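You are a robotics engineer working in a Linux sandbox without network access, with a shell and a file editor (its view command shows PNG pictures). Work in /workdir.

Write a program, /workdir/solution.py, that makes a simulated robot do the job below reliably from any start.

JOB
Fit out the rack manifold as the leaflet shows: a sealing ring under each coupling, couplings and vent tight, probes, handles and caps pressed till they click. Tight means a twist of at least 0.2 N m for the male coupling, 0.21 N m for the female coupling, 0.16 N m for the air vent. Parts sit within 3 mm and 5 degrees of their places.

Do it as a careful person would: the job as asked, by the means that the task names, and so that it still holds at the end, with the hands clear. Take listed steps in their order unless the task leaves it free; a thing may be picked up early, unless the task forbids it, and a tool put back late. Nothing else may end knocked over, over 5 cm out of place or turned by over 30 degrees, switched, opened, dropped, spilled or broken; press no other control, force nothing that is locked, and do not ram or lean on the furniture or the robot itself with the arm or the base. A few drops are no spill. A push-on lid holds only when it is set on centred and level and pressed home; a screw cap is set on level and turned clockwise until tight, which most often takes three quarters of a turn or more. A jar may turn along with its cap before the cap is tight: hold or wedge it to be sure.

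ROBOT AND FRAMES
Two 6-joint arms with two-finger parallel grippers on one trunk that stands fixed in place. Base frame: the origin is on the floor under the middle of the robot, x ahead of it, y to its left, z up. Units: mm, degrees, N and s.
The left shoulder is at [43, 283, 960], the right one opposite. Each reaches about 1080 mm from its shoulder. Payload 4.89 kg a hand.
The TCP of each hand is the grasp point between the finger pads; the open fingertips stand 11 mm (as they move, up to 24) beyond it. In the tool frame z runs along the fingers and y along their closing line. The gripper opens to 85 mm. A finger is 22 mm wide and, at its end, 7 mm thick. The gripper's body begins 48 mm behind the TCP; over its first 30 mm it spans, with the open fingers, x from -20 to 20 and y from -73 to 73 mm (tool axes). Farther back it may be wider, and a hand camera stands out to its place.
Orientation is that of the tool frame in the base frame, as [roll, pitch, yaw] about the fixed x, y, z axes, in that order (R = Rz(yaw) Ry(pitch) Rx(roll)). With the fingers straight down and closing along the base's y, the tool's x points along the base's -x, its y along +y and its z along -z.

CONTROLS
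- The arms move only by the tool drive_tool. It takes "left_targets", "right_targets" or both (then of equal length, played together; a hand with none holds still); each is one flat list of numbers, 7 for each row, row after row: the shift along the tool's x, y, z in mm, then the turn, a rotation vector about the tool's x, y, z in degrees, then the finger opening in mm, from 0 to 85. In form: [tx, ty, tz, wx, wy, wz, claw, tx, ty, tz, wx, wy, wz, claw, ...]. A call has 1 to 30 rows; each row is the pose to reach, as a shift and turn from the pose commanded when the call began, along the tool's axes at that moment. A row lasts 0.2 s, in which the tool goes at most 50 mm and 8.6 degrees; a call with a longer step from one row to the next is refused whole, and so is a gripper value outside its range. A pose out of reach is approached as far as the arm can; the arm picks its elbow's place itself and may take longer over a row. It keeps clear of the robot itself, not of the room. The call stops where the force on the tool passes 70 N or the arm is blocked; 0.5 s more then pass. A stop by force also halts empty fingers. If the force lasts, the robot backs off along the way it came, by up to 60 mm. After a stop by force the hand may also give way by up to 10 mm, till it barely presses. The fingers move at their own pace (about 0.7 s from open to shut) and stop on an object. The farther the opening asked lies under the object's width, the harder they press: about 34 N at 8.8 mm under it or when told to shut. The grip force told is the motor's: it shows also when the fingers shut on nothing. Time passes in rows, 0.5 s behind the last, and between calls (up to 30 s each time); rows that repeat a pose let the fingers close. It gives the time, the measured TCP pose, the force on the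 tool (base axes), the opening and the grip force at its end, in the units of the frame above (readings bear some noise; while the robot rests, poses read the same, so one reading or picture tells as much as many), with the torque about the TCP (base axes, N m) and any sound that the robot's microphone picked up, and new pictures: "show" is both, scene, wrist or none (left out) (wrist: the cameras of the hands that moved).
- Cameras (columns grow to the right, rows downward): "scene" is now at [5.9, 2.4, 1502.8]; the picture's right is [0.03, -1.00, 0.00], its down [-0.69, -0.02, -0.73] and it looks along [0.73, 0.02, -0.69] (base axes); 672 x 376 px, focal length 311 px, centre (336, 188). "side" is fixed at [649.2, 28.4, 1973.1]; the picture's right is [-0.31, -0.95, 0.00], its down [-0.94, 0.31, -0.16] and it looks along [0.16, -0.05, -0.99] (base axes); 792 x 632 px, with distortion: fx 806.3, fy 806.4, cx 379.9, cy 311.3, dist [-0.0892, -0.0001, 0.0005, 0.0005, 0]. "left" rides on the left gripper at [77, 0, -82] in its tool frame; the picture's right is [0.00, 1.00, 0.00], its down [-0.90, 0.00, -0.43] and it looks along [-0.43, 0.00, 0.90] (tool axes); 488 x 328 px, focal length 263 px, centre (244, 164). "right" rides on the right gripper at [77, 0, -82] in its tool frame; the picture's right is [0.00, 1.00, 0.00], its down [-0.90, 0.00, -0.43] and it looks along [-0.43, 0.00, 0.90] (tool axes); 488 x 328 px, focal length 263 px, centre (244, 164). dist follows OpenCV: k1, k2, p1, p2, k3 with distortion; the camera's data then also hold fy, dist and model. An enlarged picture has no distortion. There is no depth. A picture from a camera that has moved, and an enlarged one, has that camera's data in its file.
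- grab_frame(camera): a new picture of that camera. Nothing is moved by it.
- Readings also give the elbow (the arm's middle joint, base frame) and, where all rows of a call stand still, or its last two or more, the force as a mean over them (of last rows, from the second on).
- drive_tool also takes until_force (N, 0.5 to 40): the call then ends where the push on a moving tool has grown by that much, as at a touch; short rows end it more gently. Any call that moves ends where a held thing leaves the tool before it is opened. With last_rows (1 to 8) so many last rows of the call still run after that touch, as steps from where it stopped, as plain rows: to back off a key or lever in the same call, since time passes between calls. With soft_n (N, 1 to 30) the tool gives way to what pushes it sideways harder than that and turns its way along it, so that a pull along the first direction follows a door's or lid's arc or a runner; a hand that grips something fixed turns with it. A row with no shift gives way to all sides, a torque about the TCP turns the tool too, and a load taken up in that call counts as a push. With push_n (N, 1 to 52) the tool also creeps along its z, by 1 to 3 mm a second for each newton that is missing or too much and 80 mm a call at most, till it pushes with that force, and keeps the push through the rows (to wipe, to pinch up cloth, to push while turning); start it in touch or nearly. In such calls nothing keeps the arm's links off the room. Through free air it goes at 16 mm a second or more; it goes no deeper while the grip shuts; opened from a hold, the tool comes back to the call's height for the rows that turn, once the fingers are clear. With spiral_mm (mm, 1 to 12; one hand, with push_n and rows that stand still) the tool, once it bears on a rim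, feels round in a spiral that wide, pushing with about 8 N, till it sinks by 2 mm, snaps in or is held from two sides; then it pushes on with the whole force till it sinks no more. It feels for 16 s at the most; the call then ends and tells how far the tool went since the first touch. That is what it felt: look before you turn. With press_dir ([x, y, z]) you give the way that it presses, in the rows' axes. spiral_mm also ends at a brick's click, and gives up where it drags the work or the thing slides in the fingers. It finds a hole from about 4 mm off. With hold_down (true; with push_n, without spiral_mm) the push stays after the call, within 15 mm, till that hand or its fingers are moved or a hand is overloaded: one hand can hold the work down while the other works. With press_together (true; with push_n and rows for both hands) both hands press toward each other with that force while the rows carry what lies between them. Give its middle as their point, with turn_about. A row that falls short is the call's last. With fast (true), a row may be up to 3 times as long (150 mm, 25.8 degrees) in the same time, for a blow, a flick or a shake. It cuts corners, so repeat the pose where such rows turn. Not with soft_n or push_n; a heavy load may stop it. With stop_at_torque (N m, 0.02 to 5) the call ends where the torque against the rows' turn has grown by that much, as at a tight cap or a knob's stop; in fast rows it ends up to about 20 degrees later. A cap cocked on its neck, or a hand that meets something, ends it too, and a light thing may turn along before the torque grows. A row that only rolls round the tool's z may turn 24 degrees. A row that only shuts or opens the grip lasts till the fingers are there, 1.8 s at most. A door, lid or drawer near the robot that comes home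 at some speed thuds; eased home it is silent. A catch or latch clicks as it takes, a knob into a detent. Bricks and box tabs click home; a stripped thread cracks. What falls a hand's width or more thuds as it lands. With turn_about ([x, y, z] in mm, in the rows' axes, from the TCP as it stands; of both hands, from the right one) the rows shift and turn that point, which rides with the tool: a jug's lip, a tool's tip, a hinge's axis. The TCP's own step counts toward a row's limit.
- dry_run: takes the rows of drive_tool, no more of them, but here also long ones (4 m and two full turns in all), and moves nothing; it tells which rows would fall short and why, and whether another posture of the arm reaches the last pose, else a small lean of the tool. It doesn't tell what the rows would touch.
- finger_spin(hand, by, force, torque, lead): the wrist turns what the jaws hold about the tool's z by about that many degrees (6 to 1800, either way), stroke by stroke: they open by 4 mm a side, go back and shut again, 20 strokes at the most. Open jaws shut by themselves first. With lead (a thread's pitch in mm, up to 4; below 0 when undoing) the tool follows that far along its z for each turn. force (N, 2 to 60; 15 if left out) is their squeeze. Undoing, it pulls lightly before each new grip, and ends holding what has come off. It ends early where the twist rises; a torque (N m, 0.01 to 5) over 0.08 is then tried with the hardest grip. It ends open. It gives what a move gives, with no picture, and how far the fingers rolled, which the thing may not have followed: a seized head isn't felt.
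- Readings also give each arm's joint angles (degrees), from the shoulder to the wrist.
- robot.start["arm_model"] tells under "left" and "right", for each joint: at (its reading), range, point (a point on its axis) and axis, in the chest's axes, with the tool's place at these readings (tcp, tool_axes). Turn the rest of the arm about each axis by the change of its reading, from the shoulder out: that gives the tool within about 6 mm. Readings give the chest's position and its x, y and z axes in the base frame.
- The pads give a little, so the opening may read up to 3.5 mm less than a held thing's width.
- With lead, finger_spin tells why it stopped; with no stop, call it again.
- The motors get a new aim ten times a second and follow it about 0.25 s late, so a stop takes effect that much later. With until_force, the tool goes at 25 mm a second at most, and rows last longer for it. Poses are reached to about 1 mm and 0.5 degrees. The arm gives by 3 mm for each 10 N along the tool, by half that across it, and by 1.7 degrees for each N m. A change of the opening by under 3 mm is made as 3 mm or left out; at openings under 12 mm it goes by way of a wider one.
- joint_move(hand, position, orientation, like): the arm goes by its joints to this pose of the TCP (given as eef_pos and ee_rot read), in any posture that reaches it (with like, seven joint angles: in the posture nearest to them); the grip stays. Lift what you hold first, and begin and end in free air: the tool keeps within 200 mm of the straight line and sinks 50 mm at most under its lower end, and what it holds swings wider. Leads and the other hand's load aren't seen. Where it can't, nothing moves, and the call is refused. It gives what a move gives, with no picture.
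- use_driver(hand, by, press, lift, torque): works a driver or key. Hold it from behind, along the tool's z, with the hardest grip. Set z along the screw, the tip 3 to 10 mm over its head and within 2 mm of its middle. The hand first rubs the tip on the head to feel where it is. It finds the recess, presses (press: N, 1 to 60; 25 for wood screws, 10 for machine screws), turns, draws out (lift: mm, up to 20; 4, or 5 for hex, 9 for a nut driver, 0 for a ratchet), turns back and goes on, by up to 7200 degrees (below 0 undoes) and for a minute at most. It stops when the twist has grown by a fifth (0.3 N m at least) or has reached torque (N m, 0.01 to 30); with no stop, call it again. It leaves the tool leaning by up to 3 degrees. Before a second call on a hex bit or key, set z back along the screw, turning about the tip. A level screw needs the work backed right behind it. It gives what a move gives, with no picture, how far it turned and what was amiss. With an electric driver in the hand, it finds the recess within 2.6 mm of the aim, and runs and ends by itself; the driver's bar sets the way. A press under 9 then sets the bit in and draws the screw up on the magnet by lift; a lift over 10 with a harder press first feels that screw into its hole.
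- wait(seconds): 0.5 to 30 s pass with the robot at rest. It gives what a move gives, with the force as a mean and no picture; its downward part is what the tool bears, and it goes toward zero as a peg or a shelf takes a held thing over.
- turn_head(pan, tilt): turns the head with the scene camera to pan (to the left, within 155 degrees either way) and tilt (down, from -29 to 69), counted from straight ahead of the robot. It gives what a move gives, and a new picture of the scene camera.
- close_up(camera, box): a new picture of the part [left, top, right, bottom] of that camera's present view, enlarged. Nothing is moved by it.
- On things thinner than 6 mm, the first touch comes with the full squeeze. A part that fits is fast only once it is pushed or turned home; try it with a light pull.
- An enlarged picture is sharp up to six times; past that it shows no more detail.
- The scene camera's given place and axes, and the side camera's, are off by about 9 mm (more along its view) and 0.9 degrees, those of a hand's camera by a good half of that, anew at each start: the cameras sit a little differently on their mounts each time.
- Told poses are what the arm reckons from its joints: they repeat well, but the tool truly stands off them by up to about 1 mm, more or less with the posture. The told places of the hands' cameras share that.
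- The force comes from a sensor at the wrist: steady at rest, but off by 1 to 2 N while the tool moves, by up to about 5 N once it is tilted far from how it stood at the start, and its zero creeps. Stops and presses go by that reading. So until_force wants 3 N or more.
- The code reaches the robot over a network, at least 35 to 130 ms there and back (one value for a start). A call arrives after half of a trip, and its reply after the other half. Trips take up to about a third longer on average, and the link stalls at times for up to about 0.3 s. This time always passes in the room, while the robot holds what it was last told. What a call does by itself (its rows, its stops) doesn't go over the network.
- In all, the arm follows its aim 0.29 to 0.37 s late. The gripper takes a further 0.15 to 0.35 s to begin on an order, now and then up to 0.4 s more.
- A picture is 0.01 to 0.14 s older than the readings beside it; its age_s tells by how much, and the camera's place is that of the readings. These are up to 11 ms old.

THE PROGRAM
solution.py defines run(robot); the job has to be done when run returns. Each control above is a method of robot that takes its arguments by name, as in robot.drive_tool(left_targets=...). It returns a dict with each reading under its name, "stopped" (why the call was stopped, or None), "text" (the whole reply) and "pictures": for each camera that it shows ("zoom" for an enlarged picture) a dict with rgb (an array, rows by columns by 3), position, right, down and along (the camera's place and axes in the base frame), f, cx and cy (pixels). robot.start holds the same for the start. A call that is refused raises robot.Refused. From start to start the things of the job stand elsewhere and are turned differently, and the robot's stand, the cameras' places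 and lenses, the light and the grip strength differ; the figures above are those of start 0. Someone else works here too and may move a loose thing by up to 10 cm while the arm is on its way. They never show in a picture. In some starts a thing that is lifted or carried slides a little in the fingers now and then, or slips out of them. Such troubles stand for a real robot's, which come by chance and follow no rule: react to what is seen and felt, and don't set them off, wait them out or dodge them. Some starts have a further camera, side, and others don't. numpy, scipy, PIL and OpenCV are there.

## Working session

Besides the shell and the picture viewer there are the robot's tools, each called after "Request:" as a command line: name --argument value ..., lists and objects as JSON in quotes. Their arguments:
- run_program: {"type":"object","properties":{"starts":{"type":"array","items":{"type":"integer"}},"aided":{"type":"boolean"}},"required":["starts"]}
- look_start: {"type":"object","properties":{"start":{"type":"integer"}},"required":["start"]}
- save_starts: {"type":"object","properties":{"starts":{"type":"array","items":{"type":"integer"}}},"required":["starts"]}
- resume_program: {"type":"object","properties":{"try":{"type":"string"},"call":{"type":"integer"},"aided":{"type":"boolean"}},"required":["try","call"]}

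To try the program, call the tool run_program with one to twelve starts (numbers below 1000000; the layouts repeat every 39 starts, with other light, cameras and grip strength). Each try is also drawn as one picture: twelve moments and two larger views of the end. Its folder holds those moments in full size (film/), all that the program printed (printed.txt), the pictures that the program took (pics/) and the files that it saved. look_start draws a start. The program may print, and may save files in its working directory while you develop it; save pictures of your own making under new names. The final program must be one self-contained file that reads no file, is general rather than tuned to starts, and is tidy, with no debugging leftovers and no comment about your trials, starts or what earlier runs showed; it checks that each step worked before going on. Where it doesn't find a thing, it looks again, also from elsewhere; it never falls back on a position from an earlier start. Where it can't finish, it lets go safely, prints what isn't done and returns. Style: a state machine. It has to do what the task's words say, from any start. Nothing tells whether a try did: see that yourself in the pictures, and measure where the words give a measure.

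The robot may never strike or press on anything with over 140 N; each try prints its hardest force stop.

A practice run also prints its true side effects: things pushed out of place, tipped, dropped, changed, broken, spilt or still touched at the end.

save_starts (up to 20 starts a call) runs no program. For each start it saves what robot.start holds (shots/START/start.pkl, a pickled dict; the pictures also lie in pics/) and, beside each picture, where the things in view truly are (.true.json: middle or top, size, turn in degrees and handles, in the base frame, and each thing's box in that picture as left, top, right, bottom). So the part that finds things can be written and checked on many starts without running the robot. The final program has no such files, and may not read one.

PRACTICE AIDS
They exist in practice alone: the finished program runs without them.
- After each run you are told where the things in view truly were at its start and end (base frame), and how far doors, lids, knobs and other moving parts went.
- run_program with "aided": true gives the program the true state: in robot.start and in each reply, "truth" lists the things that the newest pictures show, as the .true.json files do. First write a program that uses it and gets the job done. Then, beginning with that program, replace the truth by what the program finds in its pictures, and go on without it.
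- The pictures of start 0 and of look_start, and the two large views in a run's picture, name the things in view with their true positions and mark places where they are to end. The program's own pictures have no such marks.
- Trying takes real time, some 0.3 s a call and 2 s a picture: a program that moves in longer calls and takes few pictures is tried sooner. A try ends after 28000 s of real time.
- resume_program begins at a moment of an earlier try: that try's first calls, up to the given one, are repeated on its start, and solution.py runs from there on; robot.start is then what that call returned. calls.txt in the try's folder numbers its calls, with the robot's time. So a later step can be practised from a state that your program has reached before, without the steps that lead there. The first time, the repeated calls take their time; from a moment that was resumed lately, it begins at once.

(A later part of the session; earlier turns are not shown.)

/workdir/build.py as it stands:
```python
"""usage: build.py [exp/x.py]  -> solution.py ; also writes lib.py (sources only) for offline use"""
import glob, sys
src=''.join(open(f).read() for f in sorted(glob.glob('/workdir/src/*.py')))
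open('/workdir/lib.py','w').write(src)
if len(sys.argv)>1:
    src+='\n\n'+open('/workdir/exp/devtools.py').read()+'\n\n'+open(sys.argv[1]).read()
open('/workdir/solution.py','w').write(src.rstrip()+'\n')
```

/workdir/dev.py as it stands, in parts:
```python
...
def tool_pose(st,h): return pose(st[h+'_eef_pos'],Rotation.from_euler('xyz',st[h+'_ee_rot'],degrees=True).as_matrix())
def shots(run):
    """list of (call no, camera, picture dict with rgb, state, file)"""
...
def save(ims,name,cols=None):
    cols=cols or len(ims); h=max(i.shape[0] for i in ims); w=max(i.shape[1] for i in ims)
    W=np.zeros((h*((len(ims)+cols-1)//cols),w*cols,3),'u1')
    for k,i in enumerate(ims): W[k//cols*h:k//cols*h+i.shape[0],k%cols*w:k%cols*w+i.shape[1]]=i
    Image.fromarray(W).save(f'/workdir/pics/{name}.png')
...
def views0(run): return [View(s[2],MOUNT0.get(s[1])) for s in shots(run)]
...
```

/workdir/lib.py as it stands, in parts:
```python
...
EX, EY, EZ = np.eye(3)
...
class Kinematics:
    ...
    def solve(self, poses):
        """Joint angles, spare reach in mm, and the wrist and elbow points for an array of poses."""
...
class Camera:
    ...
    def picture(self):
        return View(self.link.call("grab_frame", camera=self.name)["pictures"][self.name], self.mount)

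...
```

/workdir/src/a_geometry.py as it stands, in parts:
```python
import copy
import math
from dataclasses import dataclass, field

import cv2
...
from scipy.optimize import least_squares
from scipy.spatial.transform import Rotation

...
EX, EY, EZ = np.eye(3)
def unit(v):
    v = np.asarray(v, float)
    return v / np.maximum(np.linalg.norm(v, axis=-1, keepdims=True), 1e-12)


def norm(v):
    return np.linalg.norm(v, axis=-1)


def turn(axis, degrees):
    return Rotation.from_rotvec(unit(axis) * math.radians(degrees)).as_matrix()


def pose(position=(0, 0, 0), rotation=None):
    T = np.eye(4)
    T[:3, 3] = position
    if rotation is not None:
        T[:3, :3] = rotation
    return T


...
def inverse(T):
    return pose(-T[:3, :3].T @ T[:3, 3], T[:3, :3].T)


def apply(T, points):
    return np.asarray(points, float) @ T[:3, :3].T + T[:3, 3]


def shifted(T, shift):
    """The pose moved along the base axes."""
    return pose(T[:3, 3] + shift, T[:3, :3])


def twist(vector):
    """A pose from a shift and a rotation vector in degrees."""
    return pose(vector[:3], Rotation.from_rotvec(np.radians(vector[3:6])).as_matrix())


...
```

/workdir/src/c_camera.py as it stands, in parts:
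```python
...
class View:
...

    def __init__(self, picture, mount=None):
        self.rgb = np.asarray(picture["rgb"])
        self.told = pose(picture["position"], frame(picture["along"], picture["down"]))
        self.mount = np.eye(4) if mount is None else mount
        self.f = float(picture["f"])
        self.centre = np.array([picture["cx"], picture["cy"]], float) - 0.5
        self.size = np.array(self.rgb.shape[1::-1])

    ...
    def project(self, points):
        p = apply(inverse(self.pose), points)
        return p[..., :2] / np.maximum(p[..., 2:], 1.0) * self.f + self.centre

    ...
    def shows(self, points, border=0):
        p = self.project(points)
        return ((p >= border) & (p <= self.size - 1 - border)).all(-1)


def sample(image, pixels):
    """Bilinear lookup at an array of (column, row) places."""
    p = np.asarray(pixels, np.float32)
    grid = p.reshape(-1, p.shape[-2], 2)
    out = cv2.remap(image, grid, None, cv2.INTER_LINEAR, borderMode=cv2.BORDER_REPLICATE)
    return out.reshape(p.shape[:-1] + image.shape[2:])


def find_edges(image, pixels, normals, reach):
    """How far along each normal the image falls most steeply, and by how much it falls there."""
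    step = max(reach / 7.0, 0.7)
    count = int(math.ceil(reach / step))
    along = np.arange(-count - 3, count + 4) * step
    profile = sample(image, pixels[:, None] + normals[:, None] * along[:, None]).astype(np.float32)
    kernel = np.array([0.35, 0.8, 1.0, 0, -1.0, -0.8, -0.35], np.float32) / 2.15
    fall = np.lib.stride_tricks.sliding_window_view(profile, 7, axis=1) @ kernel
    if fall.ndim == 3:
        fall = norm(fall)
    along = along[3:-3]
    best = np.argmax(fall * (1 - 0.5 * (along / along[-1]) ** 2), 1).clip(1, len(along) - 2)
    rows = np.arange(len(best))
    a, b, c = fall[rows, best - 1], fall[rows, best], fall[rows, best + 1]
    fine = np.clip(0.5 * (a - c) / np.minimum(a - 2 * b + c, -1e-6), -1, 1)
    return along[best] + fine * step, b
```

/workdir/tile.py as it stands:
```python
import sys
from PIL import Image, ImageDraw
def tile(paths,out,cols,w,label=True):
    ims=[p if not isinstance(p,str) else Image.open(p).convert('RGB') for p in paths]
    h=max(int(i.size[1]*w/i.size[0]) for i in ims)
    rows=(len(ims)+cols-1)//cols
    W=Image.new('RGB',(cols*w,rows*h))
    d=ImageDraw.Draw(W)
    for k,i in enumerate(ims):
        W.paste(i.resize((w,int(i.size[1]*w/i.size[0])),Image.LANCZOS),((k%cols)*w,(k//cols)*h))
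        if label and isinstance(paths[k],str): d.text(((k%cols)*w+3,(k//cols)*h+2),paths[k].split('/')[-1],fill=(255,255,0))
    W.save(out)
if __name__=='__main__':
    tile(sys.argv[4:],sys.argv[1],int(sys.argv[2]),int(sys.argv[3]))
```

View /workdir/pics/m1.png

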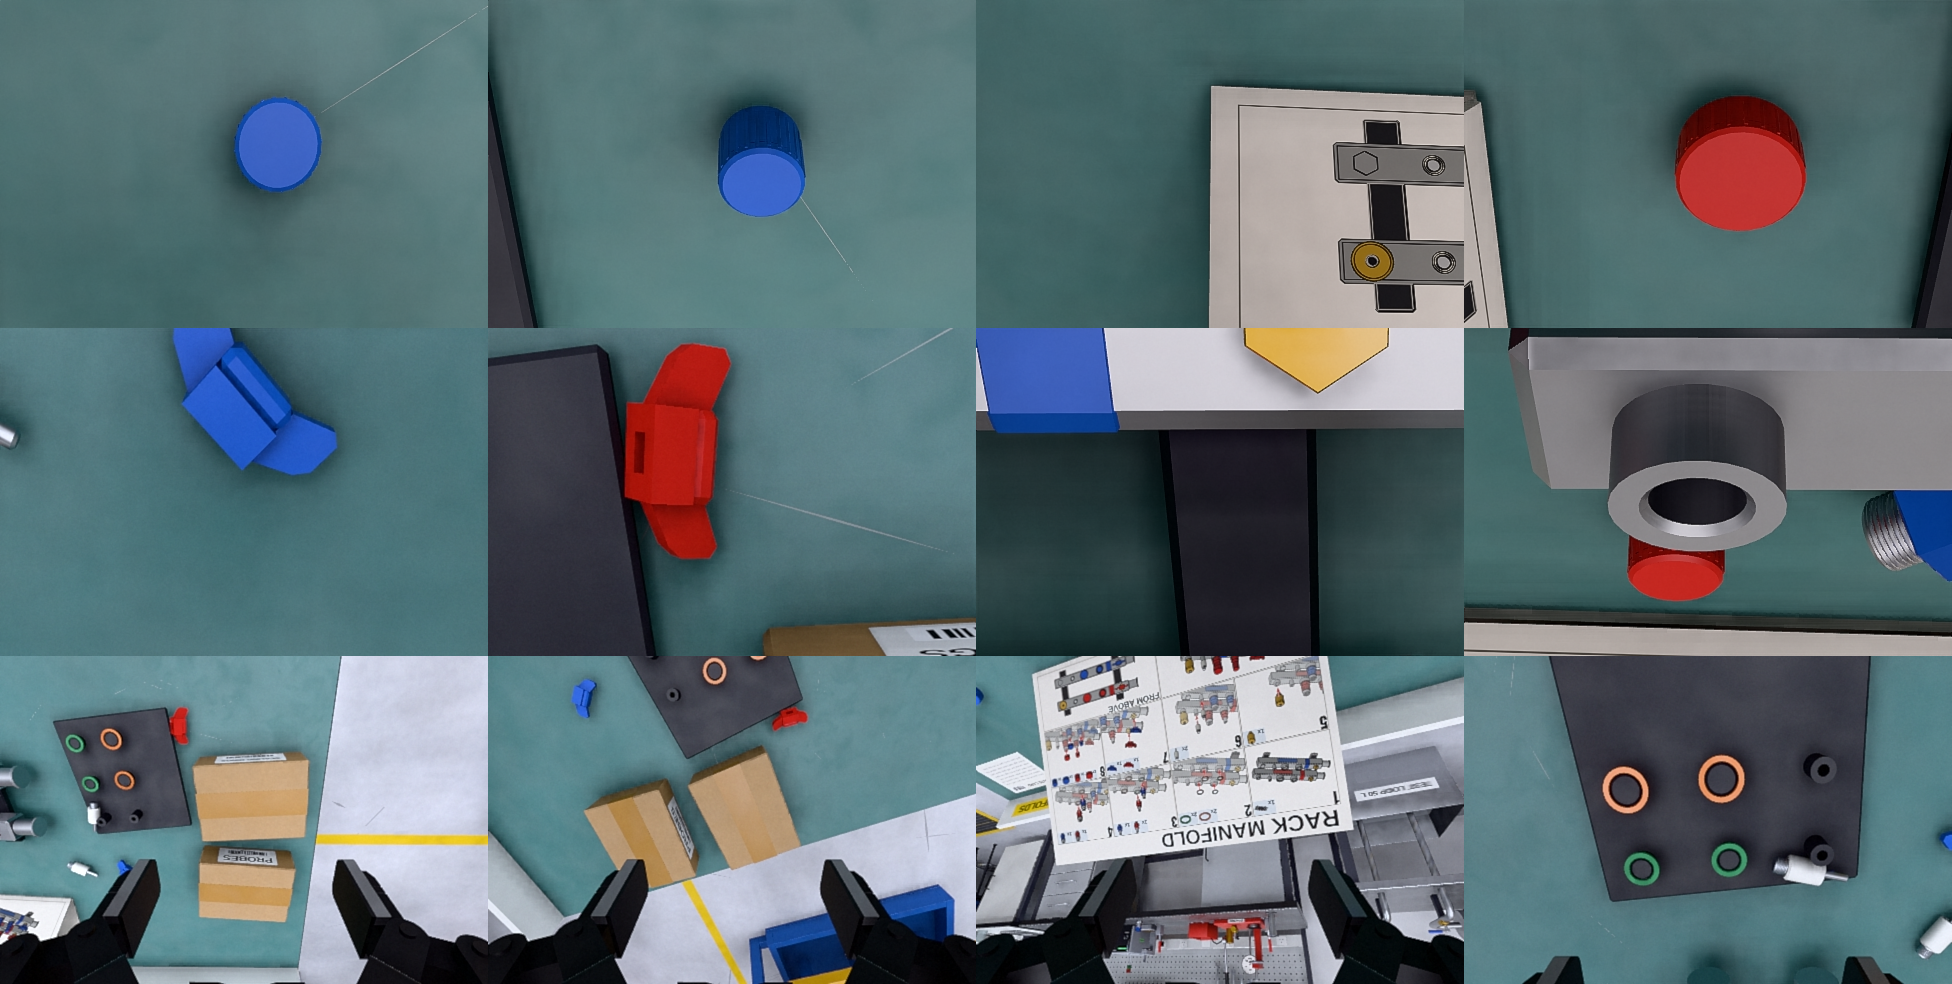

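```bash
cd /workdir && cat > src/d_shapes.py <<'EOF'


# ---------------------------------------------------------------------------
# Shapes. A part's z runs from the end that goes down to the end that stays up.
# ---------------------------------------------------------------------------

class Piece:
    """A convex lump of one paint. For clearance it counts as its bounding box or cylinder."""

    def __init__(self, paint, corners, is_round=False):
        self.paint, self.corners, self.is_round = paint, np.asarray(corners, float), is_round
        low, high = self.corners.min(0), self.corners.max(0)
        self.middle, self.half = (low + high) / 2, (high - low) / 2
        if is_round:
            self.half[:2] = self.half[:2].max()


def circle(radius, z, x=0.0, y=0.0, count=32):
    a = np.arange(count) * 2 * np.pi / count + np.pi / 2
    return np.stack([x + radius * np.cos(a), y + radius * np.sin(a), np.full(count, z)], 1)


def barrel(paint, diameter, low, high, x=0.0, y=0.0, bevel=0.0):
    r = diameter / 2
    levels = [(r, low + bevel), (r, high - bevel)] + ([(r - bevel, low), (r - bevel, high)] if bevel else [])
    return Piece(paint, np.vstack([circle(radius, z, x, y) for radius, z in levels]), True)


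def nut(paint, across, low, high, x=0.0, y=0.0):
    return Piece(paint, np.vstack([circle(across / math.sqrt(3), z, x, y, 6) for z in (low, high)]), True)


def block(paint, xs, ys, zs):
    return Piece(paint, [(x, y, z) for x in xs for y in ys for z in zs])


def prism(paint, axis, ends, outline):
    return Piece(paint, [np.insert(np.array(corner, float), axis, end) for corner in outline for end in ends])


class Shape:
    def __init__(self, *pieces):
        self.pieces = pieces
        self.middles = np.array([p.middle for p in pieces], np.float32)
        self.halves = np.array([p.half for p in pieces], np.float32)
        self.rounds = np.array([p.is_round for p in pieces])
        self.corners = np.vstack([p.corners for p in pieces])
        self.low, self.high = self.corners.min(0), self.corners.max(0)
        self.middle = (self.low + self.high) / 2
        self.radius = norm(self.corners - self.middle).max()
        self.skins = {}

    def gaps(self, points):
        """The signed distance of each point from each piece."""
        q = np.abs(np.asarray(points, np.float32)[..., None, :] - self.middles)
        x = np.where(self.rounds, np.hypot(q[..., 0], q[..., 1]), q[..., 0]) - self.halves[:, 0]
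        y = np.where(self.rounds, np.float32(-1e3), q[..., 1] - self.halves[:, 1])
        z = q[..., 2] - self.halves[:, 2]
        deepest = np.maximum(np.maximum(x, y), z)
        return np.where(deepest < 0, deepest, np.sqrt(x.clip(0) ** 2 + y.clip(0) ** 2 + z.clip(0) ** 2))

    def skin(self, spacing):
        """Points all over the surface, about this far apart."""
        if spacing not in self.skins:
            found = []
            for piece in self.pieces:
                for a, b, c in piece.corners[ConvexHull(piece.corners).simplices]:
                    n = math.ceil(2 * max(norm(b - a), norm(c - a), norm(c - b)) / spacing)
                    i, j = np.nonzero(np.add.outer(np.arange(n + 1), np.arange(n + 1)) <= n)
                    found.append(a + np.outer(i / n, b - a) + np.outer(j / n, c - a))
            points = np.vstack(found)
            points = points[np.argsort(-norm(points - self.middle))]
            points = points[np.unique(np.floor(points / spacing), axis=0, return_index=True)[1]]
            self.skins[spacing] = np.vstack([points] + [p.corners for p in self.pieces if len(p.corners) < 30])
        return self.skins[spacing]


class Thing:
    """A shape in the room; its pose is None while its whereabouts are unknown."""

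    def __init__(self, name, shape, at=None):
        self.name, self.shape, self.pose = name, shape, at

    @property
    def middle(self):
        return apply(self.pose, self.shape.middle)

    def gaps(self, points):
        return self.shape.gaps(apply(inverse(self.pose), points))


def male_coupling(colour):
    return Shape(barrel("steel", 16.4, 0, 11, bevel=0.8), nut(colour, 24, 11, 25), barrel(colour, 22, 25, 37),
                 barrel("steel", 12, 37, 57, bevel=0.8))


def female_coupling(colour):
    return Shape(barrel("steel", 20.6, 0, 11, bevel=0.8), nut(colour, 28, 11, 25), barrel(colour, 28.6, 25, 48, bevel=0.8),
                 barrel("steel", 24.6, 48, 61, bevel=0.8))


def air_vent(colour):
    return Shape(barrel(colour, 12.6, 0, 10), nut(colour, 20, 10, 18), barrel(colour, 32, 18, 56, bevel=2.5),
                 barrel("black", 10, 56, 63.5))


def probe(colour):
    return Shape(barrel("steel", 6, 0, 19), barrel(colour, 18, 19, 45.5, bevel=0.8), barrel("steel", 12, 45.5, 55))


def valve_handle(colour):
    wing = np.array([(11, 3.5), (22, 9), (25, 13), (25, 21.5), (21, 23.5), (10, 18)])
    return Shape(block(colour, (-11.3, 11.3), (-7.5, 7.5), (0, 12.4)), block(colour, (-11, 11), (-6.5, 6.5), (12.4, 20)),
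                 *(prism(colour, 1, (-3.25, 3.25), wing * (side, 1)) for side in (-1, 1)))


def dust_cap(diameter, height):
    return lambda colour: Shape(barrel(colour, diameter, 0, height, bevel=0.5))


def sealing_ring(outer, inner):
    return lambda colour: Shape(barrel(colour, outer, 0, 2.8), barrel("hole", inner, -0.01, 2.81))


BAR_Y = {"red": 42.2, "blue": -42.2}
BAR_TOP = 53.0
VALVE_X, MALE_X, FEMALE_X, WELL_X, VENT_X = -107.0, -26.6, 38.35, 87.9, 142.9


def manifold_shape():
    pieces = [block("black", (x - 12.5, x + 12.5), (-82.5, 82.5), (0, 17)) for x in (-82, 118)]
    for colour, y in BAR_Y.items():
        def section(half, grown=0.0):
            a, b = half + grown, half - 3 + grown
            return [(y + p * s, 35 + q * t) for p, q in ((a, b), (b, a)) for s in (-1, 1) for t in (-1, 1)]
        pieces += [prism("steel", 0, (-132, 166), section(18)), prism("steel", 0, (-167, -132), section(16)),
                   prism(colour, 0, (-73.2, -55), section(18, 0.2)), block(colour, (-25, 75), (y - 18.2, y - 18), (24, 46)),
                   nut("brass", 21, BAR_TOP, 62, VALVE_X, y),
                   block("brass", (VALVE_X - 5, VALVE_X + 5), (y - 2.5, y + 2.5), (62, 73)),
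                   barrel("steel", 30.9, BAR_TOP, 66.6, MALE_X, y), barrel("steel", 35.3, BAR_TOP, 66.6, FEMALE_X, y),
                   barrel("steel", 16, BAR_TOP, 74, WELL_X, y), barrel("steel", 24.1, BAR_TOP, 64, VENT_X, y)]
    return Shape(*pieces)


def finger_tip(opening):
    """How far the fingertips stand beyond the TCP."""
    return math.sqrt(57 ** 2 - (opening / 2 - 5.5) ** 2) - 32.7


@functools.lru_cache(None)
def finger_shape(opening):
    tip, w = finger_tip(opening), opening / 2
    pieces = []
    for side in ((1, 1), (-1, 1)):
        backing = np.array([(w + 7, tip - 6.5), (w + 13.5, tip - 13), (w + 13.5, tip - 44), (w + 7, tip - 44)])
        pieces += [block("hand", (-11, 11), (side[0] * w, side[0] * (w + 7)), (tip - 37.5, tip)),
                   prism("hand", 0, (-7, 7), backing * side)]
    return Shape(*pieces)


@functools.lru_cache(None)
def hand_shape(opening):
    """The gripper behind its fingers, with the camera."""
    tip, w = finger_tip(opening), opening / 2
    elbow = np.interp(opening, (0, 30, 85), (56, 61, 62)), np.interp(opening, (0, 30, 85), (-64, -71, -88))
    outer = np.array([(w + 7, tip - 40), (w + 28, tip - 44), (w + 32, tip - 50), (elbow[0] + 7, elbow[1]),
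                      (elbow[0], elbow[1] - 8), (30, -95)])
    inner = np.array([(w + 2, tip - 39), (w + 12, tip - 37), (20, -80), (7, -80)])
    pieces = [block("hand", (-20, 20), (-18, 18), (-100, -48)), barrel("hand", 78, -190, -98),
              block("hand", (-53, 38), (-17, 17), (-122, -82)), block("hand", (64, 99), (-14, 14), (-117, -80)),
              block("hand", (30, 80), (-8, 8), (-140, -100))]
    for side in ((1, 1), (-1, 1)):
        pieces += [prism("hand", 0, (-13.5, 13.5), outer * side), prism("hand", 0, (-19.5, 19.5), inner * side)]
    return Shape(*pieces)
EOF
python3 - <<'EOF'
import re
p='/workdir/src/a_geometry.py'; s=open(p).read()
s=s.replace("import copy\nimport math","import copy\nimport functools\nimport itertools\nimport math").replace("from scipy.spatial.transform","from scipy.spatial import ConvexHull\nfrom scipy.spatial.transform")
open(p,'w').write(s)
p='/workdir/src/c_camera.py'; s=open(p).read()
s=s.replace('''    def __init__(self, picture, mount=None):
        self.rgb = np.asarray(picture["rgb"])
''','''    def __init__(self, picture, mount=None, balance=(1.0, 1.0, 1.0)):
        self.rgb, self.balance = np.asarray(picture["rgb"]), np.float32(balance)
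        self.gripper = []
''')
s=s.replace('''        return ((p >= border) & (p <= self.size - 1 - border)).all(-1)
''','''        return ((p >= border) & (p <= self.size - 1 - border)).all(-1)

    @functools.cached_property
    def colours(self):
        """Red, green and blue with the cast taken out, in units of the table's brightness."""
        image = cv2.GaussianBlur(self.rgb.astype(np.float32), (0, 0), 0.7) * self.balance + 10
        r, g, b = np.moveaxis(image[::3, ::3], -1, 0)
        plain = abs(b - g) < 0.1 * (b + g)
        table, tray = plain & (g - r > 0.1 * (g + r)), plain & (abs(g - r) < 0.05 * (g + r))
        level = 125.0
        if table.mean() > 0.04:
            level = np.percentile(g[table], 65)
        elif tray.mean() > 0.2:
            level = 1.8 * np.percentile(g[tray], 50)
        return image / np.float32(np.clip(level, 70, 180))

    @functools.cached_property
    def contrasts(self):
        """For each paint an image that is near 1 on that paint and near 0 or below elsewhere."""
        r, g, b = np.moveaxis(self.colours, -1, 0)
        rg, gb = (r - g) / (r + g), (g - b) / (g + b)
        coloured = np.maximum(abs(gb) - 0.06, 0) * 12 + np.maximum(abs(rg) - 0.03, 0) * 10
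        return {"red": (rg - 0.6 * gb.clip(0) - 0.05) / 0.5, "blue": (-gb - 0.06) / 0.24,
                "brass": (gb - 0.05 - 2 * np.maximum(rg - 0.2, 0)) / 0.4,
                "orange": np.minimum(rg / 0.19, gb / 0.13) - np.maximum(rg - 0.33, 0) * 10,
                "green": np.minimum((gb - 0.01) / 0.12, -rg / 0.2), "tan": np.minimum(gb / 0.16, (rg + 0.06) / 0.12),
                "white": np.minimum((r - 0.65) / 0.75, 2 - coloured), "steel": np.minimum((g - 0.45) / 0.5, 1.2 - coloured),
                "black": np.minimum((1.1 - g) / 0.5, np.minimum(1.2 + 10 * rg, 2 - 10 * np.maximum(abs(gb), rg)))}

    def edges(self, paint):
        """The image in which a paint's border falls off, or all colours for one that mirrors its surroundings."""
        if paint == "steel":
            return self.colours
        return self.contrasts[paint].clip(-0.4, 1.3)

    def share(self, paint):
        """How surely each pixel has this paint, from 0 to 1."""
        return ((self.contrasts[paint] - 0.25) * 2).clip(0, 1)


def colour_balance(rgb):
    """The gains that give the table its own hue in this picture."""
    r, g, b = np.moveaxis(np.asarray(rgb, np.float32) + 10, -1, 0)
    table = (g - r > 0.08 * (g + r)) & (abs(b - g) < 0.1 * (b + g)) & (g > 60)
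    if table.mean() < 0.02:
        return np.ones(3)
    return np.array([np.clip(0.72 / np.median((r / g)[table]), 0.93, 1.07), 1.0, 0.99 / np.median((b / g)[table])])
''')
open(p,'w').write(s)
EOF
cat > src/e_fitting.py <<'EOF'


# ---------------------------------------------------------------------------
# Fitting shapes to pictures
# ---------------------------------------------------------------------------

def hull_of(view, points):
    """The outline of a convex lump in a picture: its pixels and the indices of the points."""
    pixels = view.project(points).clip(-2e4, 2e4)
    order = cv2.convexHull(pixels.astype(np.float32), returnPoints=False)[:, 0]
    return pixels[order], order


def fill(image, pixels, value):
    cv2.fillConvexPoly(image, np.round(pixels * 16).astype(np.int32), value, shift=4)


def cover(view, lumps, margin):
    """The pixels that these convex lumps cover, widened by a margin in pixels."""
    mask = np.zeros(view.rgb.shape[:2], np.uint8)
    for points in lumps:
        if (apply(inverse(view.pose), points)[:, 2] > 5).any():
            fill(mask, hull_of(view, points)[0], 1)
    return cv2.distanceTransform(1 - mask, cv2.DIST_L2, 3) <= margin


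def lookup(image, pixels, outside=0):
    p = np.round(pixels).astype(int)
    within = ((p >= 0) & (p < image.shape[1::-1])).all(-1)
    p = p * within[..., None]
    return np.where(within, image[p[..., 1], p[..., 0]], outside)


def hidden_from(view, point, things):
    """The pixels in which other things stand between the camera and the point's surroundings."""
    line = point + np.outer(np.geomspace(2, 0.85 * norm(view.eye - point), 24), unit(view.eye - point))
    lumps = []
    for thing in list(things) + view.gripper:
        gaps = thing.gaps(line)
        ahead = gaps.min(0) < np.minimum(gaps[0] - 0.7, 70)
        lumps += [apply(thing.pose, piece.corners) for piece, near in zip(thing.shape.pieces, ahead) if near]
    return cover(view, lumps, 1.5 + 0.8 * view.scale(point))


@dataclass
class Border:
    """Points of a shape that lie on the border of one paint in one picture."""
    view: View
    paint: str
    points: np.ndarray
    pixels: np.ndarray
    normals: np.ndarray


def draw(shape, T, view, spacing):
    """The picture of a shape as the numbers of its pieces, and the borders of its paints."""
    eye = apply(inverse(T), view.eye)
    labels = np.zeros(view.rgb.shape[:2], np.uint8)
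    hulls = [hull_of(view, apply(T, piece.corners)) for piece in shape.pieces]
    distance = np.maximum(abs(eye[2] - shape.middles[:, 2]) - shape.halves[:, 2], 0) + 1e-3 * norm(eye - shape.middles)
    paints = np.array([""] + [piece.paint for piece in shape.pieces])
    for k in sorted(range(len(hulls)), key=lambda k: (paints[k + 1] == "hole", -distance[k])):
        fill(labels, hulls[k][0], k + 1)
    step = max(spacing * view.scale(apply(T, shape.middle)), 2.0)
    borders = []
    for k, (piece, (pixels, order)) in enumerate(zip(shape.pieces, hulls)):
        sides = np.roll(pixels, -1, 0) - pixels
        ends = np.cumsum(norm(sides))
        if piece.paint == "hole" or ends[-1] < 4:
            continue
        at = np.linspace(0, ends[-1], int(np.clip(ends[-1] / step, 6, 200)), endpoint=False)
        i = np.searchsorted(ends, at, side="right")
        corners = piece.corners[order]
        left = ((ends[i] - at) / norm(sides[i]))[:, None]
        points = corners[i] * left + np.roll(corners, -1, 0)[i] * (1 - left)
        p, n = view.project(apply(T, points)), unit(sides[i][:, ::-1] * (1, -1))
        inner, outer = lookup(labels, p - 1.6 * n, k + 1), lookup(labels, p + 1.6 * n)
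        seen = (inner == k + 1) & (paints[outer] != piece.paint) & ((outer == 0) | (piece.paint != "steel"))
        borders.append(Border(view, piece.paint, points[seen], p[seen], n[seen]))
    return labels, [b for b in borders if len(b.points)]


@dataclass
class Match:
    """Border points, where the picture has them, and how much each counts."""
    view: View
    points: np.ndarray
    pixels: np.ndarray
    normals: np.ndarray
    weights: np.ndarray

    def misses(self, T):
        """How far each point lies off its edge, in mm."""
        placed = apply(T, self.points)
        return ((self.view.project(placed) - self.pixels) * self.normals).sum(1) / self.view.scale(placed[0])


def match(border, T, reach, hidden=None):
    """Looks for a border's edge within so many mm; None where all of it is out of sight."""
    view = border.view
    seen = view.shows(apply(T, border.points), 3)
    if hidden is not None:
        seen &= ~lookup(hidden, border.pixels, True)
    if not seen.any():
        return None
    pixels, normals = border.pixels[seen], border.normals[seen]
    scale = view.scale(apply(T, border.points[0]))
    offsets, strength = find_edges(view.edges(border.paint), pixels, normals, max(reach * scale, 1.5))
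    weights = ((strength - 0.1) / 0.25).clip(0, 1) * min(scale / 2, 1) * (0.35 if border.paint == "steel" else 1)
    return Match(view, border.points[seen], pixels + normals * offsets[:, None], normals, weights)


def adjust(misses, start, slack, weights, noise):
    """Robust least squares from the start; slack is the expected size of each parameter."""
    x, slack = np.array(start, float), np.asarray(slack, float)
    r = misses(x)
    J = np.stack([(misses(x + 0.01 * e) - r) / 0.01 for e in np.eye(len(x))], 1)
    for _ in range(4):
        left = r + J @ (x - start)
        w = weights / (noise ** 2 + left ** 2) / 6
        x = x - np.linalg.solve((J.T * w) @ J + np.diag(slack ** -2), (J.T * w) @ left + x / slack ** 2)
    return x


def refine(shape, T, sights, slack, reaches=(4, 3, 2, 1.5, 1, 1), axes=np.eye(3)):
    """Moves a pose onto the edges. Sights are pairs of a view and its hidden pixels; slack is along the axes."""
    pivot = pose(apply(T, shape.middle), axes)
    rest = inverse(pivot) @ T
    moved = lambda x: pivot @ twist(x) @ rest
    x = np.zeros(6)
    for reach in reaches:
        at = moved(x)
        matches = [match(border, at, reach, hidden) for view, hidden in sights
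                   for border in draw(shape, at, view, shape.radius / 14)[1]]
        matches = [m for m in matches if m]
        if not matches:
            break

        def misses(x):
            at = moved(x)
            return np.concatenate([m.misses(at) for m in matches])
        x = adjust(misses, x, slack, np.concatenate([m.weights for m in matches]), reach / 4)
    return moved(x)


def judge(shape, T, sights):
    """How well a pose explains the pictures, from 0 to 1, and the share of the shape that is in sight."""
    right = area = backed = length = in_sight = 0.0
    for view, hidden in sights:
        labels, borders = draw(shape, T, view, shape.radius / 14)
        scale = view.scale(apply(T, shape.middle))
        whole = view.shows(apply(T, shape.corners)).mean()
        in_sight = max(in_sight, whole * (~hidden)[labels > 0].mean() if labels.any() else 0.0)
        for k, piece in enumerate(shape.pieces):
            values = view.contrasts.get(piece.paint, labels)[(labels == k + 1) & ~hidden]
            if piece.paint != "hole":
                weight = (0.5 if piece.paint in ("steel", "black") else 1.0) / scale ** 2
                right, area = right + weight * (values > 0.4).sum(), area + weight * len(values)
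        for m in filter(None, (match(border, T, 2.0, hidden) for border in borders)):
            on_edge = np.exp(-(m.misses(T) / (0.7 + 0.8 / scale)) ** 2)
            worth = max(m.weights.max(), 0.2)
            backed, length = backed + (on_edge * m.weights).sum(), length + worth * len(on_edge)
    return (right / area * backed / length if area and length else 0.0), in_sight


def search(shape, starts, shifts, sights, keep):
    """The poses that fit best among these, each tried with all the shifts."""
    blurred, found = {}, []
    for T in starts:
        score, count = np.zeros(len(shifts)), np.zeros(len(shifts))
        middle = apply(T, shape.middle)
        for k, (view, hidden) in enumerate(sights):
            scale = view.scale(middle)
            moves = (view.project(middle + shifts) - view.project(middle))[:, None]
            for border in draw(shape, T, view, shape.radius / 7)[1]:
                if (k, border.paint) not in blurred:
                    image = cv2.GaussianBlur(view.share(border.paint), (0, 0), max(shape.radius / 35 * scale, 0.5))
                    blurred[k, border.paint] = np.where(hidden, np.nan, image)
                image, step = blurred[k, border.paint], border.normals * scale * min(shape.radius / 12, 6)
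                inner, outer = (lookup(image, border.pixels + moves + side * step, np.nan) for side in (-1, 1))
                gain = inner - outer + 0.3 * (inner - 1)
                weight = 0.6 if border.paint == "steel" else 1.0
                score, count = score + weight * np.nansum(gain, 1), count + weight * (0.7 * np.isfinite(gain) + 0.3).sum(1)
        best = np.argmax(score / np.maximum(count, 1))
        found.append((score[best] / max(count[best], 1), shifted(T, shifts[best])))
    return sorted(found, key=lambda f: -f[0])[:keep]
EOF
cat >> dev.py <<'EOF'
def overlay(view,things,zoom=1):
    im=cv2.resize(view.rgb,None,fx=zoom,fy=zoom,interpolation=cv2.INTER_LINEAR)
    for shape,T in things:
        for b in draw(shape,T,view,0.7)[1]:
            for p in b.pixels: cv2.circle(im,tuple(int(round((t+.5)*zoom-.5)) for t in p),0,(255,255,0) if b.paint!='steel' else (0,255,255),-1)
    return im
EOF
python3 build.py && cat > t4.py <<'EOF'
from dev import *
import time
V=views0('runs/008_start0')
def lying(shape,p,yaw,roll=0):
    R=turn(EZ,yaw)@turn(EY,90)@turn(EZ,roll); return pose(np.array(p)-R@shape.middle,R)
g=np.arange(-12,13,2.5); shifts=np.array([(x,y,0) for x in g for y in g])
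ims=[]; out={}
for name,shape,idx,p,roll in (('male',male_coupling('red'),(20,21),(727,-285,762),0),('female',female_coupling('red'),(22,23),(831,-204,764),0),('vent',air_vent('brass'),(24,25),(655,-82,755),0),('probe',probe('white'),(42,43),(937,214,749),0),
   ('hb',valve_handle('blue'),(44,45),(940,299,747),90),('hr',valve_handle('red'),(46,47),(680,440,750),90)):
    t=time.time(); S=[(V[i],np.zeros(V[i].rgb.shape[:2],bool)) for i in idx]
    F=search(shape,[lying(shape,p,y,roll) for y in range(0,360,15)],shifts,S,3); t1=time.time()
    R=[refine(shape,T,S,[10,10,6,20,20,20]) for s,T in F]; J=[judge(shape,T,S) for T in R]
    k=int(np.argmax([j[0] for j in J])); T=R[k]; out[name]=T
    print(name,np.round([f[0] for f in F],2),np.round(J,2).tolist(),apply(T,shape.middle),T[:3,2],round(t1-t,2),round(time.time()-t1,2))
    ims+=[overlay(V[i],[(shape,T)]) for i in idx]
save(ims,'m1',4); pickle.dump(out,open('pics/parts0.pkl','wb'))
EOF
python3 t4.py
```

```text
male [0.77 0.46 0.39] [[0.65, 1.0], [0.64, 1.0], [0.36, 1.0]] [ 727.77 -284.01  761.97] [-0.95  0.3  -0.11] 0.1 0.1
female [0.66 0.65 0.58] [[0.69, 1.0], [0.69, 1.0], [0.48, 1.0]] [ 831.41 -202.8   764.34] [0.37 0.93 0.03] 0.1 0.11
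vent [0.14 0.13 0.11] [[0.16, 1.0], [0.13, 1.0], [0.12, 1.0]] [654.05 -96.88 757.22] [-0.69  0.72  0.02] 0.1 0.11
probe [0.53 0.34 0.33] [[0.47, 1.0], [0.47, 1.0], [0.47, 1.0]] [938.32 212.68 749.89] [-0.46 -0.89 -0.02] 0.1 0.1
hb [0.71 0.43 0.38] [[0.69, 1.0], [0.69, 1.0], [0.69, 1.0]] [940.86 299.82 751.71] [-0.7   0.71 -0.07] 0.09 0.11
hr [0.24 0.21 0.18] [[0.63, 1.0], [0.57, 1.0], [0.23, 1.0]] [678.09 423.92 751.82] [0.02 0.94 0.35] 0.1 0.12
```

View /workdir/pics/m1.png

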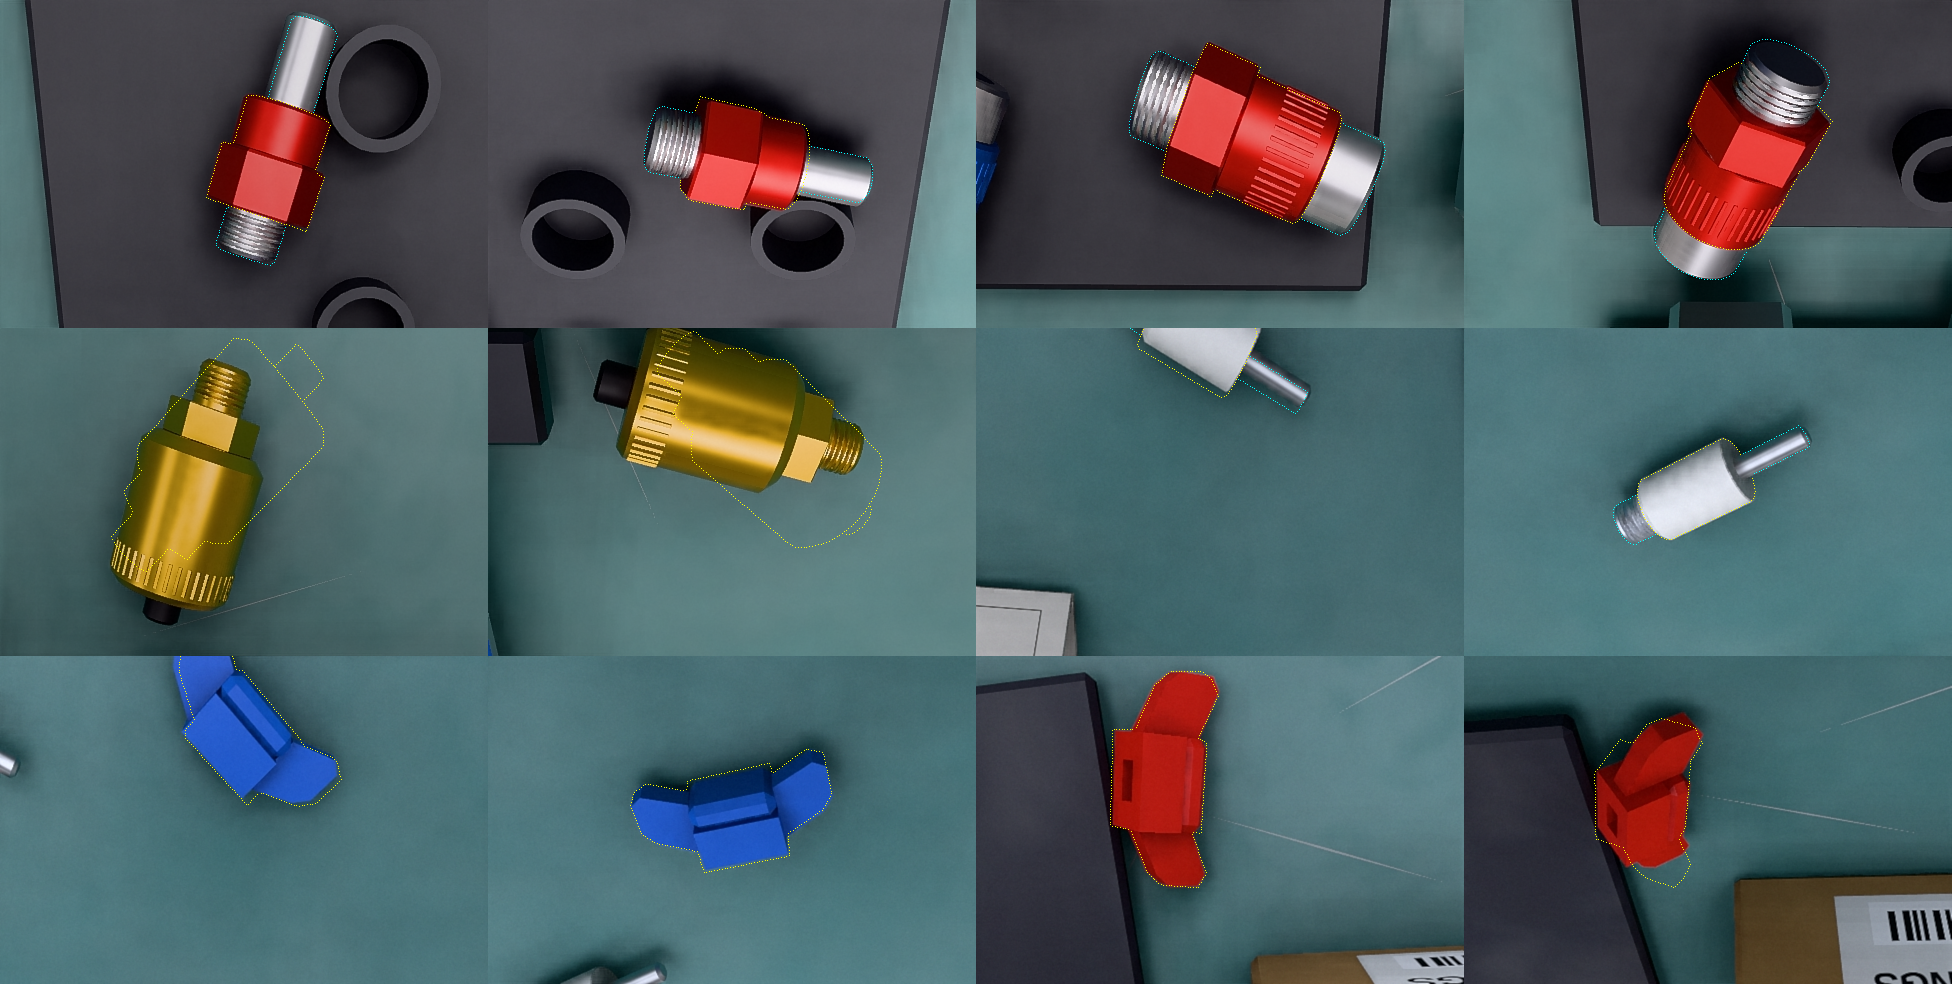

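```bash
cd /workdir && cat > t5.py <<'EOF'
from dev import *
V=views0('runs/008_start0'); P=pickle.load(open('pics/parts0.pkl','rb'))
def hs(c,p):
    hx,hy,hz,ux,uy,uz,wy,a,b,cc,d,e,f,g,h,i,bv=p
    wing=np.array([(10,a),(b,cc),(d,e),(d,f),(g,h),(10,i)])
    top=np.array([(-uy,hz),(uy,hz),(uy,uz-bv),(-uy,uz-bv),(uy-bv,uz),(bv-uy,uz)])
    return Shape(block(c,(-hx,hx),(-hy,hy),(0,hz)),prism(c,0,(-ux,ux),top),*(prism(c,1,(-wy,wy),wing*(s,1)) for s in (-1,1)))
p=np.array([11.3,7.5,12.4,11,6.5,20,3.25,3,22,9,25,13,21.5,21,23.5,18,1.5])
S={k:[(V[i],np.zeros(V[i].rgb.shape[:2],bool)) for i in idx] for k,idx in (('hb',(44,45)),('hr',(46,47)))}
C={'hb':'blue','hr':'red'}
for k in C:
    sh=hs(C[k],p); c=[]
    for a in (-25,0,25):
        for b in (-25,0,25):
            piv=pose(apply(P[k],sh.middle),P[k][:3,:3]); T=piv@twist([0,0,0,a,0,b])@inverse(piv)@P[k]
            T=refine(sh,T,S[k],[10,10,10,30,30,30],(5,4,4,3,3,2,2,1.5,1,1)); c.append((judge(sh,T,S[k])[0],T))
    print(k,[round(x[0],2) for x in c]); P[k]=max(c,key=lambda x:x[0])[1]; print(apply(P[k],sh.middle),P[k][:3,:3].T)
def cost(p,fit=False):
    t=0
    for k in C:
        sh=hs(C[k],p); T=refine(sh,P[k],S[k],[10,10,10,30,30,30],(1.5,1,1))
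        if fit: P[k]=T
        t+=np.mean(np.concatenate([np.minimum(abs(m.misses(T)),1) for v,h in S[k] for b in draw(sh,T,v,0.5)[1] for m in [match(b,T,1.5)] if m]))
    return t/2
best=cost(p,True); print(best)
for st in (0.8,0.5,0.5,0.25,0.25):
    for i in range(len(p)):
        for s in (st,-st):
            q=p.copy(); q[i]+=s; c=cost(q)
            if c<best-0.0005: best,p=cost(q,True),q; break
    print(round(best,3),p)
ims=[]
for k in C:
    sh=hs(C[k],p); print(apply(P[k],sh.middle),P[k][:3,:3].T,apply(P[k],sh.corners)[:,2].min(),judge(sh,P[k],S[k]))
    for v,h in S[k]:
        im=overlay(v,[(sh,P[k])],2); c=(v.project(apply(P[k],sh.middle))*2).astype(int); x=np.clip(c[0]-240,0,976-480); y=np.clip(c[1]-240,0,656-480); ims.append(im[y:y+480,x:x+480])
save(ims,'m1',4)
EOF
python3 t5.py
```

```text
hb [np.float64(0.73), np.float64(0.73), np.float64(0.73), np.float64(0.71), np.float64(0.73), np.float64(0.75), np.float64(0.75), np.float64(0.75), np.float64(0.75)]
[940.85 298.91 750.47] [[-0.71 -0.7   0.01]
 [-0.16  0.17  0.97]
 [-0.68  0.69 -0.23]]
hr [np.float64(0.61), np.float64(0.61), np.float64(0.59), np.float64(0.61), np.float64(0.61), np.float64(0.61), np.float64(0.84), np.float64(0.61), np.float64(0.84)]
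[677.68 424.18 752.4 ] [[-1.    0.09 -0.02]
 [ 0.04  0.56  0.83]
 [ 0.09  0.82 -0.56]]
0.3306514280055284
0.277 [11.3   7.5  12.4  11.    7.3  20.    4.05  2.2  22.    9.   25.   13.   21.5  21.8  23.5  18.    1.5 ]
0.26 [11.3   7.5  12.9  10.5   6.8  20.    4.05  1.7  22.    9.   25.   12.5  21.   22.3  23.   18.    1.5 ]
0.254 [11.8   7.5  12.4  10.5   6.8  20.    4.05  1.7  22.    9.   25.   12.5  21.   22.8  23.   18.    1.5 ]
0.235 [11.55  7.75 12.4  10.5   6.8  20.    4.05  1.95 22.25  8.75 25.25 12.75 20.75 23.05 23.   18.    1.5 ]
0.226 [11.55  7.75 12.4  10.5   6.8  20.    3.8   1.95 22.25  8.75 25.25 12.75 20.75 23.05 23.   18.    1.5 ]
[941.1  298.75 750.23] [[-0.71 -0.71 -0.03]
 [-0.19  0.15  0.97]
 [-0.68  0.69 -0.24]] 741.6461574156705 (np.float64(0.8045163880059539), np.float64(1.0))
[678.11 423.95 752.2 ] [[-1.    0.1   0.01]
 [ 0.07  0.55  0.83]
 [ 0.07  0.83 -0.56]] 742.3082429006508 (np.float64(0.9135151661065497), np.float64(1.0))
```

View /workdir/pics/m1.png

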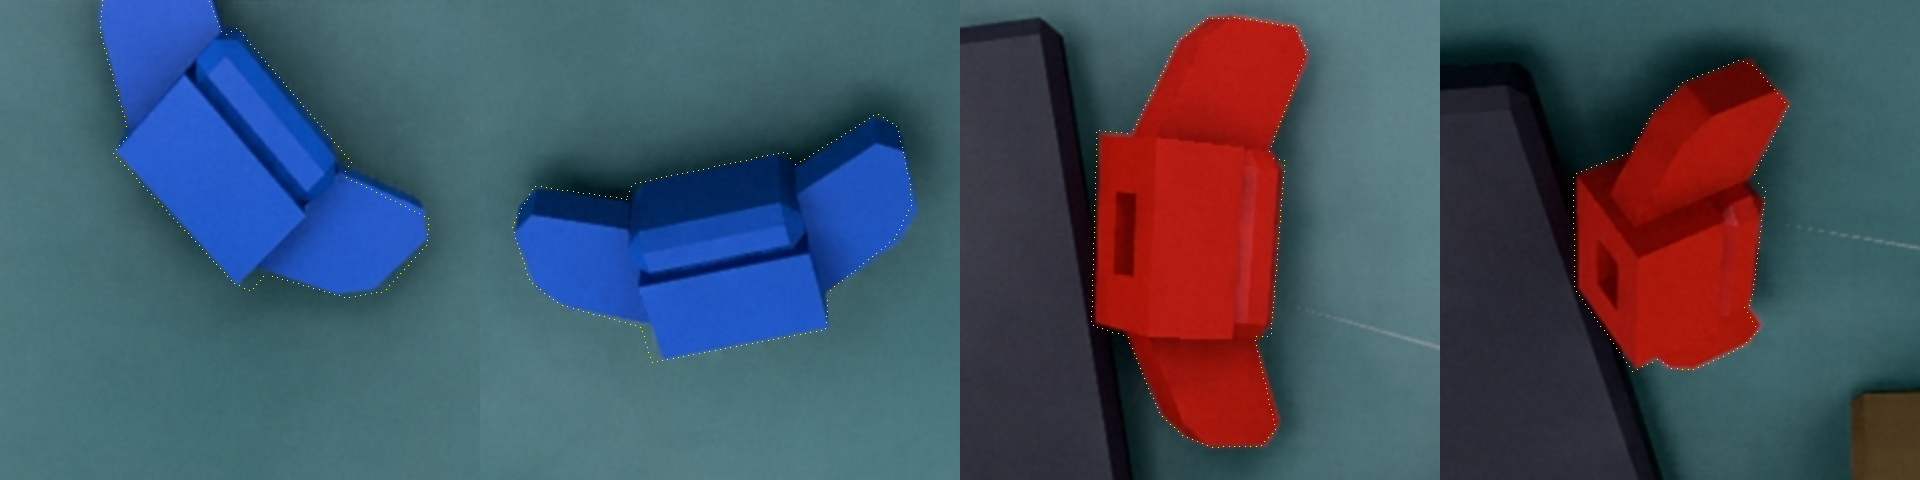

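```bash
cd /workdir && cat > t6.py <<'EOF'
from dev import *
S=shots('runs/009_start0'); V=views0('runs/009_start0'); sh=sealing_ring(24.4,17)('green'); ims=[]
for i in (0,2,5,11,6,8):
    v=V[i]; T=tool_pose(S[i][3],'left'); w=S[i][3]['left_opening']
    g=apply(T,[0,0,21.6]) if i not in (5,11) else np.r_[T[:2,3],805.2]
    R=refine(sh,pose(g),[(v,np.zeros(v.rgb.shape[:2],bool))],[5,5,10,.1,.1,.1],(2,1,1,.5,.5))
    print(i,apply(R,sh.middle),apply(inverse(T),apply(R,sh.middle)),w)
    if i in(0,2,5):
        im=overlay(v,[(sh,R),(finger_shape(w),T)],2)
        for p in finger_shape(w).pieces[::2]:
            for q in v.project(apply(T,p.corners)): cv2.circle(im,tuple(int(round((t+.5)*2-.5)) for t in q),3,(255,0,0),1)
        ims.append(im)
V=views0('runs/008_start0'); sh=valve_handle('blue')
R=turn(EZ,-135.5)@turn(EX,90)@turn(EY,0)
P=pickle.load(open('pics/parts0.pkl','rb'))['hb']; x=unit(P[:3,0]*[1,1,0]); R=np.stack([x,EZ,np.cross(x,EZ)],1)
for i in (44,45):
    T=refine(sh,pose(np.array([940,299,747.5])-R@sh.middle,R),[(V[i],np.zeros((328,488),bool))],[5,5,.01,.1,.1,10]); print(i,apply(T,sh.middle),V[i].eye,judge(sh,T,[(V[i],np.zeros((328,488),bool))]))
ims.append(overlay(V[45],[(sh,T)],2))
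save(ims,'m1',2)
EOF
python3 t6.py
```

```text
0 [699.23 271.23 767.  ] [ 1.7   0.13 17.8 ] 34.0
2 [699.56 271.2  805.26] [ 1.27 -0.   18.64] 24.1
5 [744.91  45.72 816.2 ] [ 4.06 -0.35 74.41] 30.3
11 [828.51  45.55 816.82] [ 3.09 -0.04 73.98] 30.3
6 [760.9  277.93 767.29] [ 2.27  0.16 17.11] 34.4
8 [761.59 278.   805.51] [ 1.18  0.23 18.59] 24.1
44 [941.   299.08 747.5 ] [902.36 299.22 958.  ] (np.float64(0.7262415712424578), np.float64(0.85))
45 [942.49 297.   747.5 ] [878.27 406.1  923.4 ] (np.float64(0.7473690002948534), np.float64(1.0))
```

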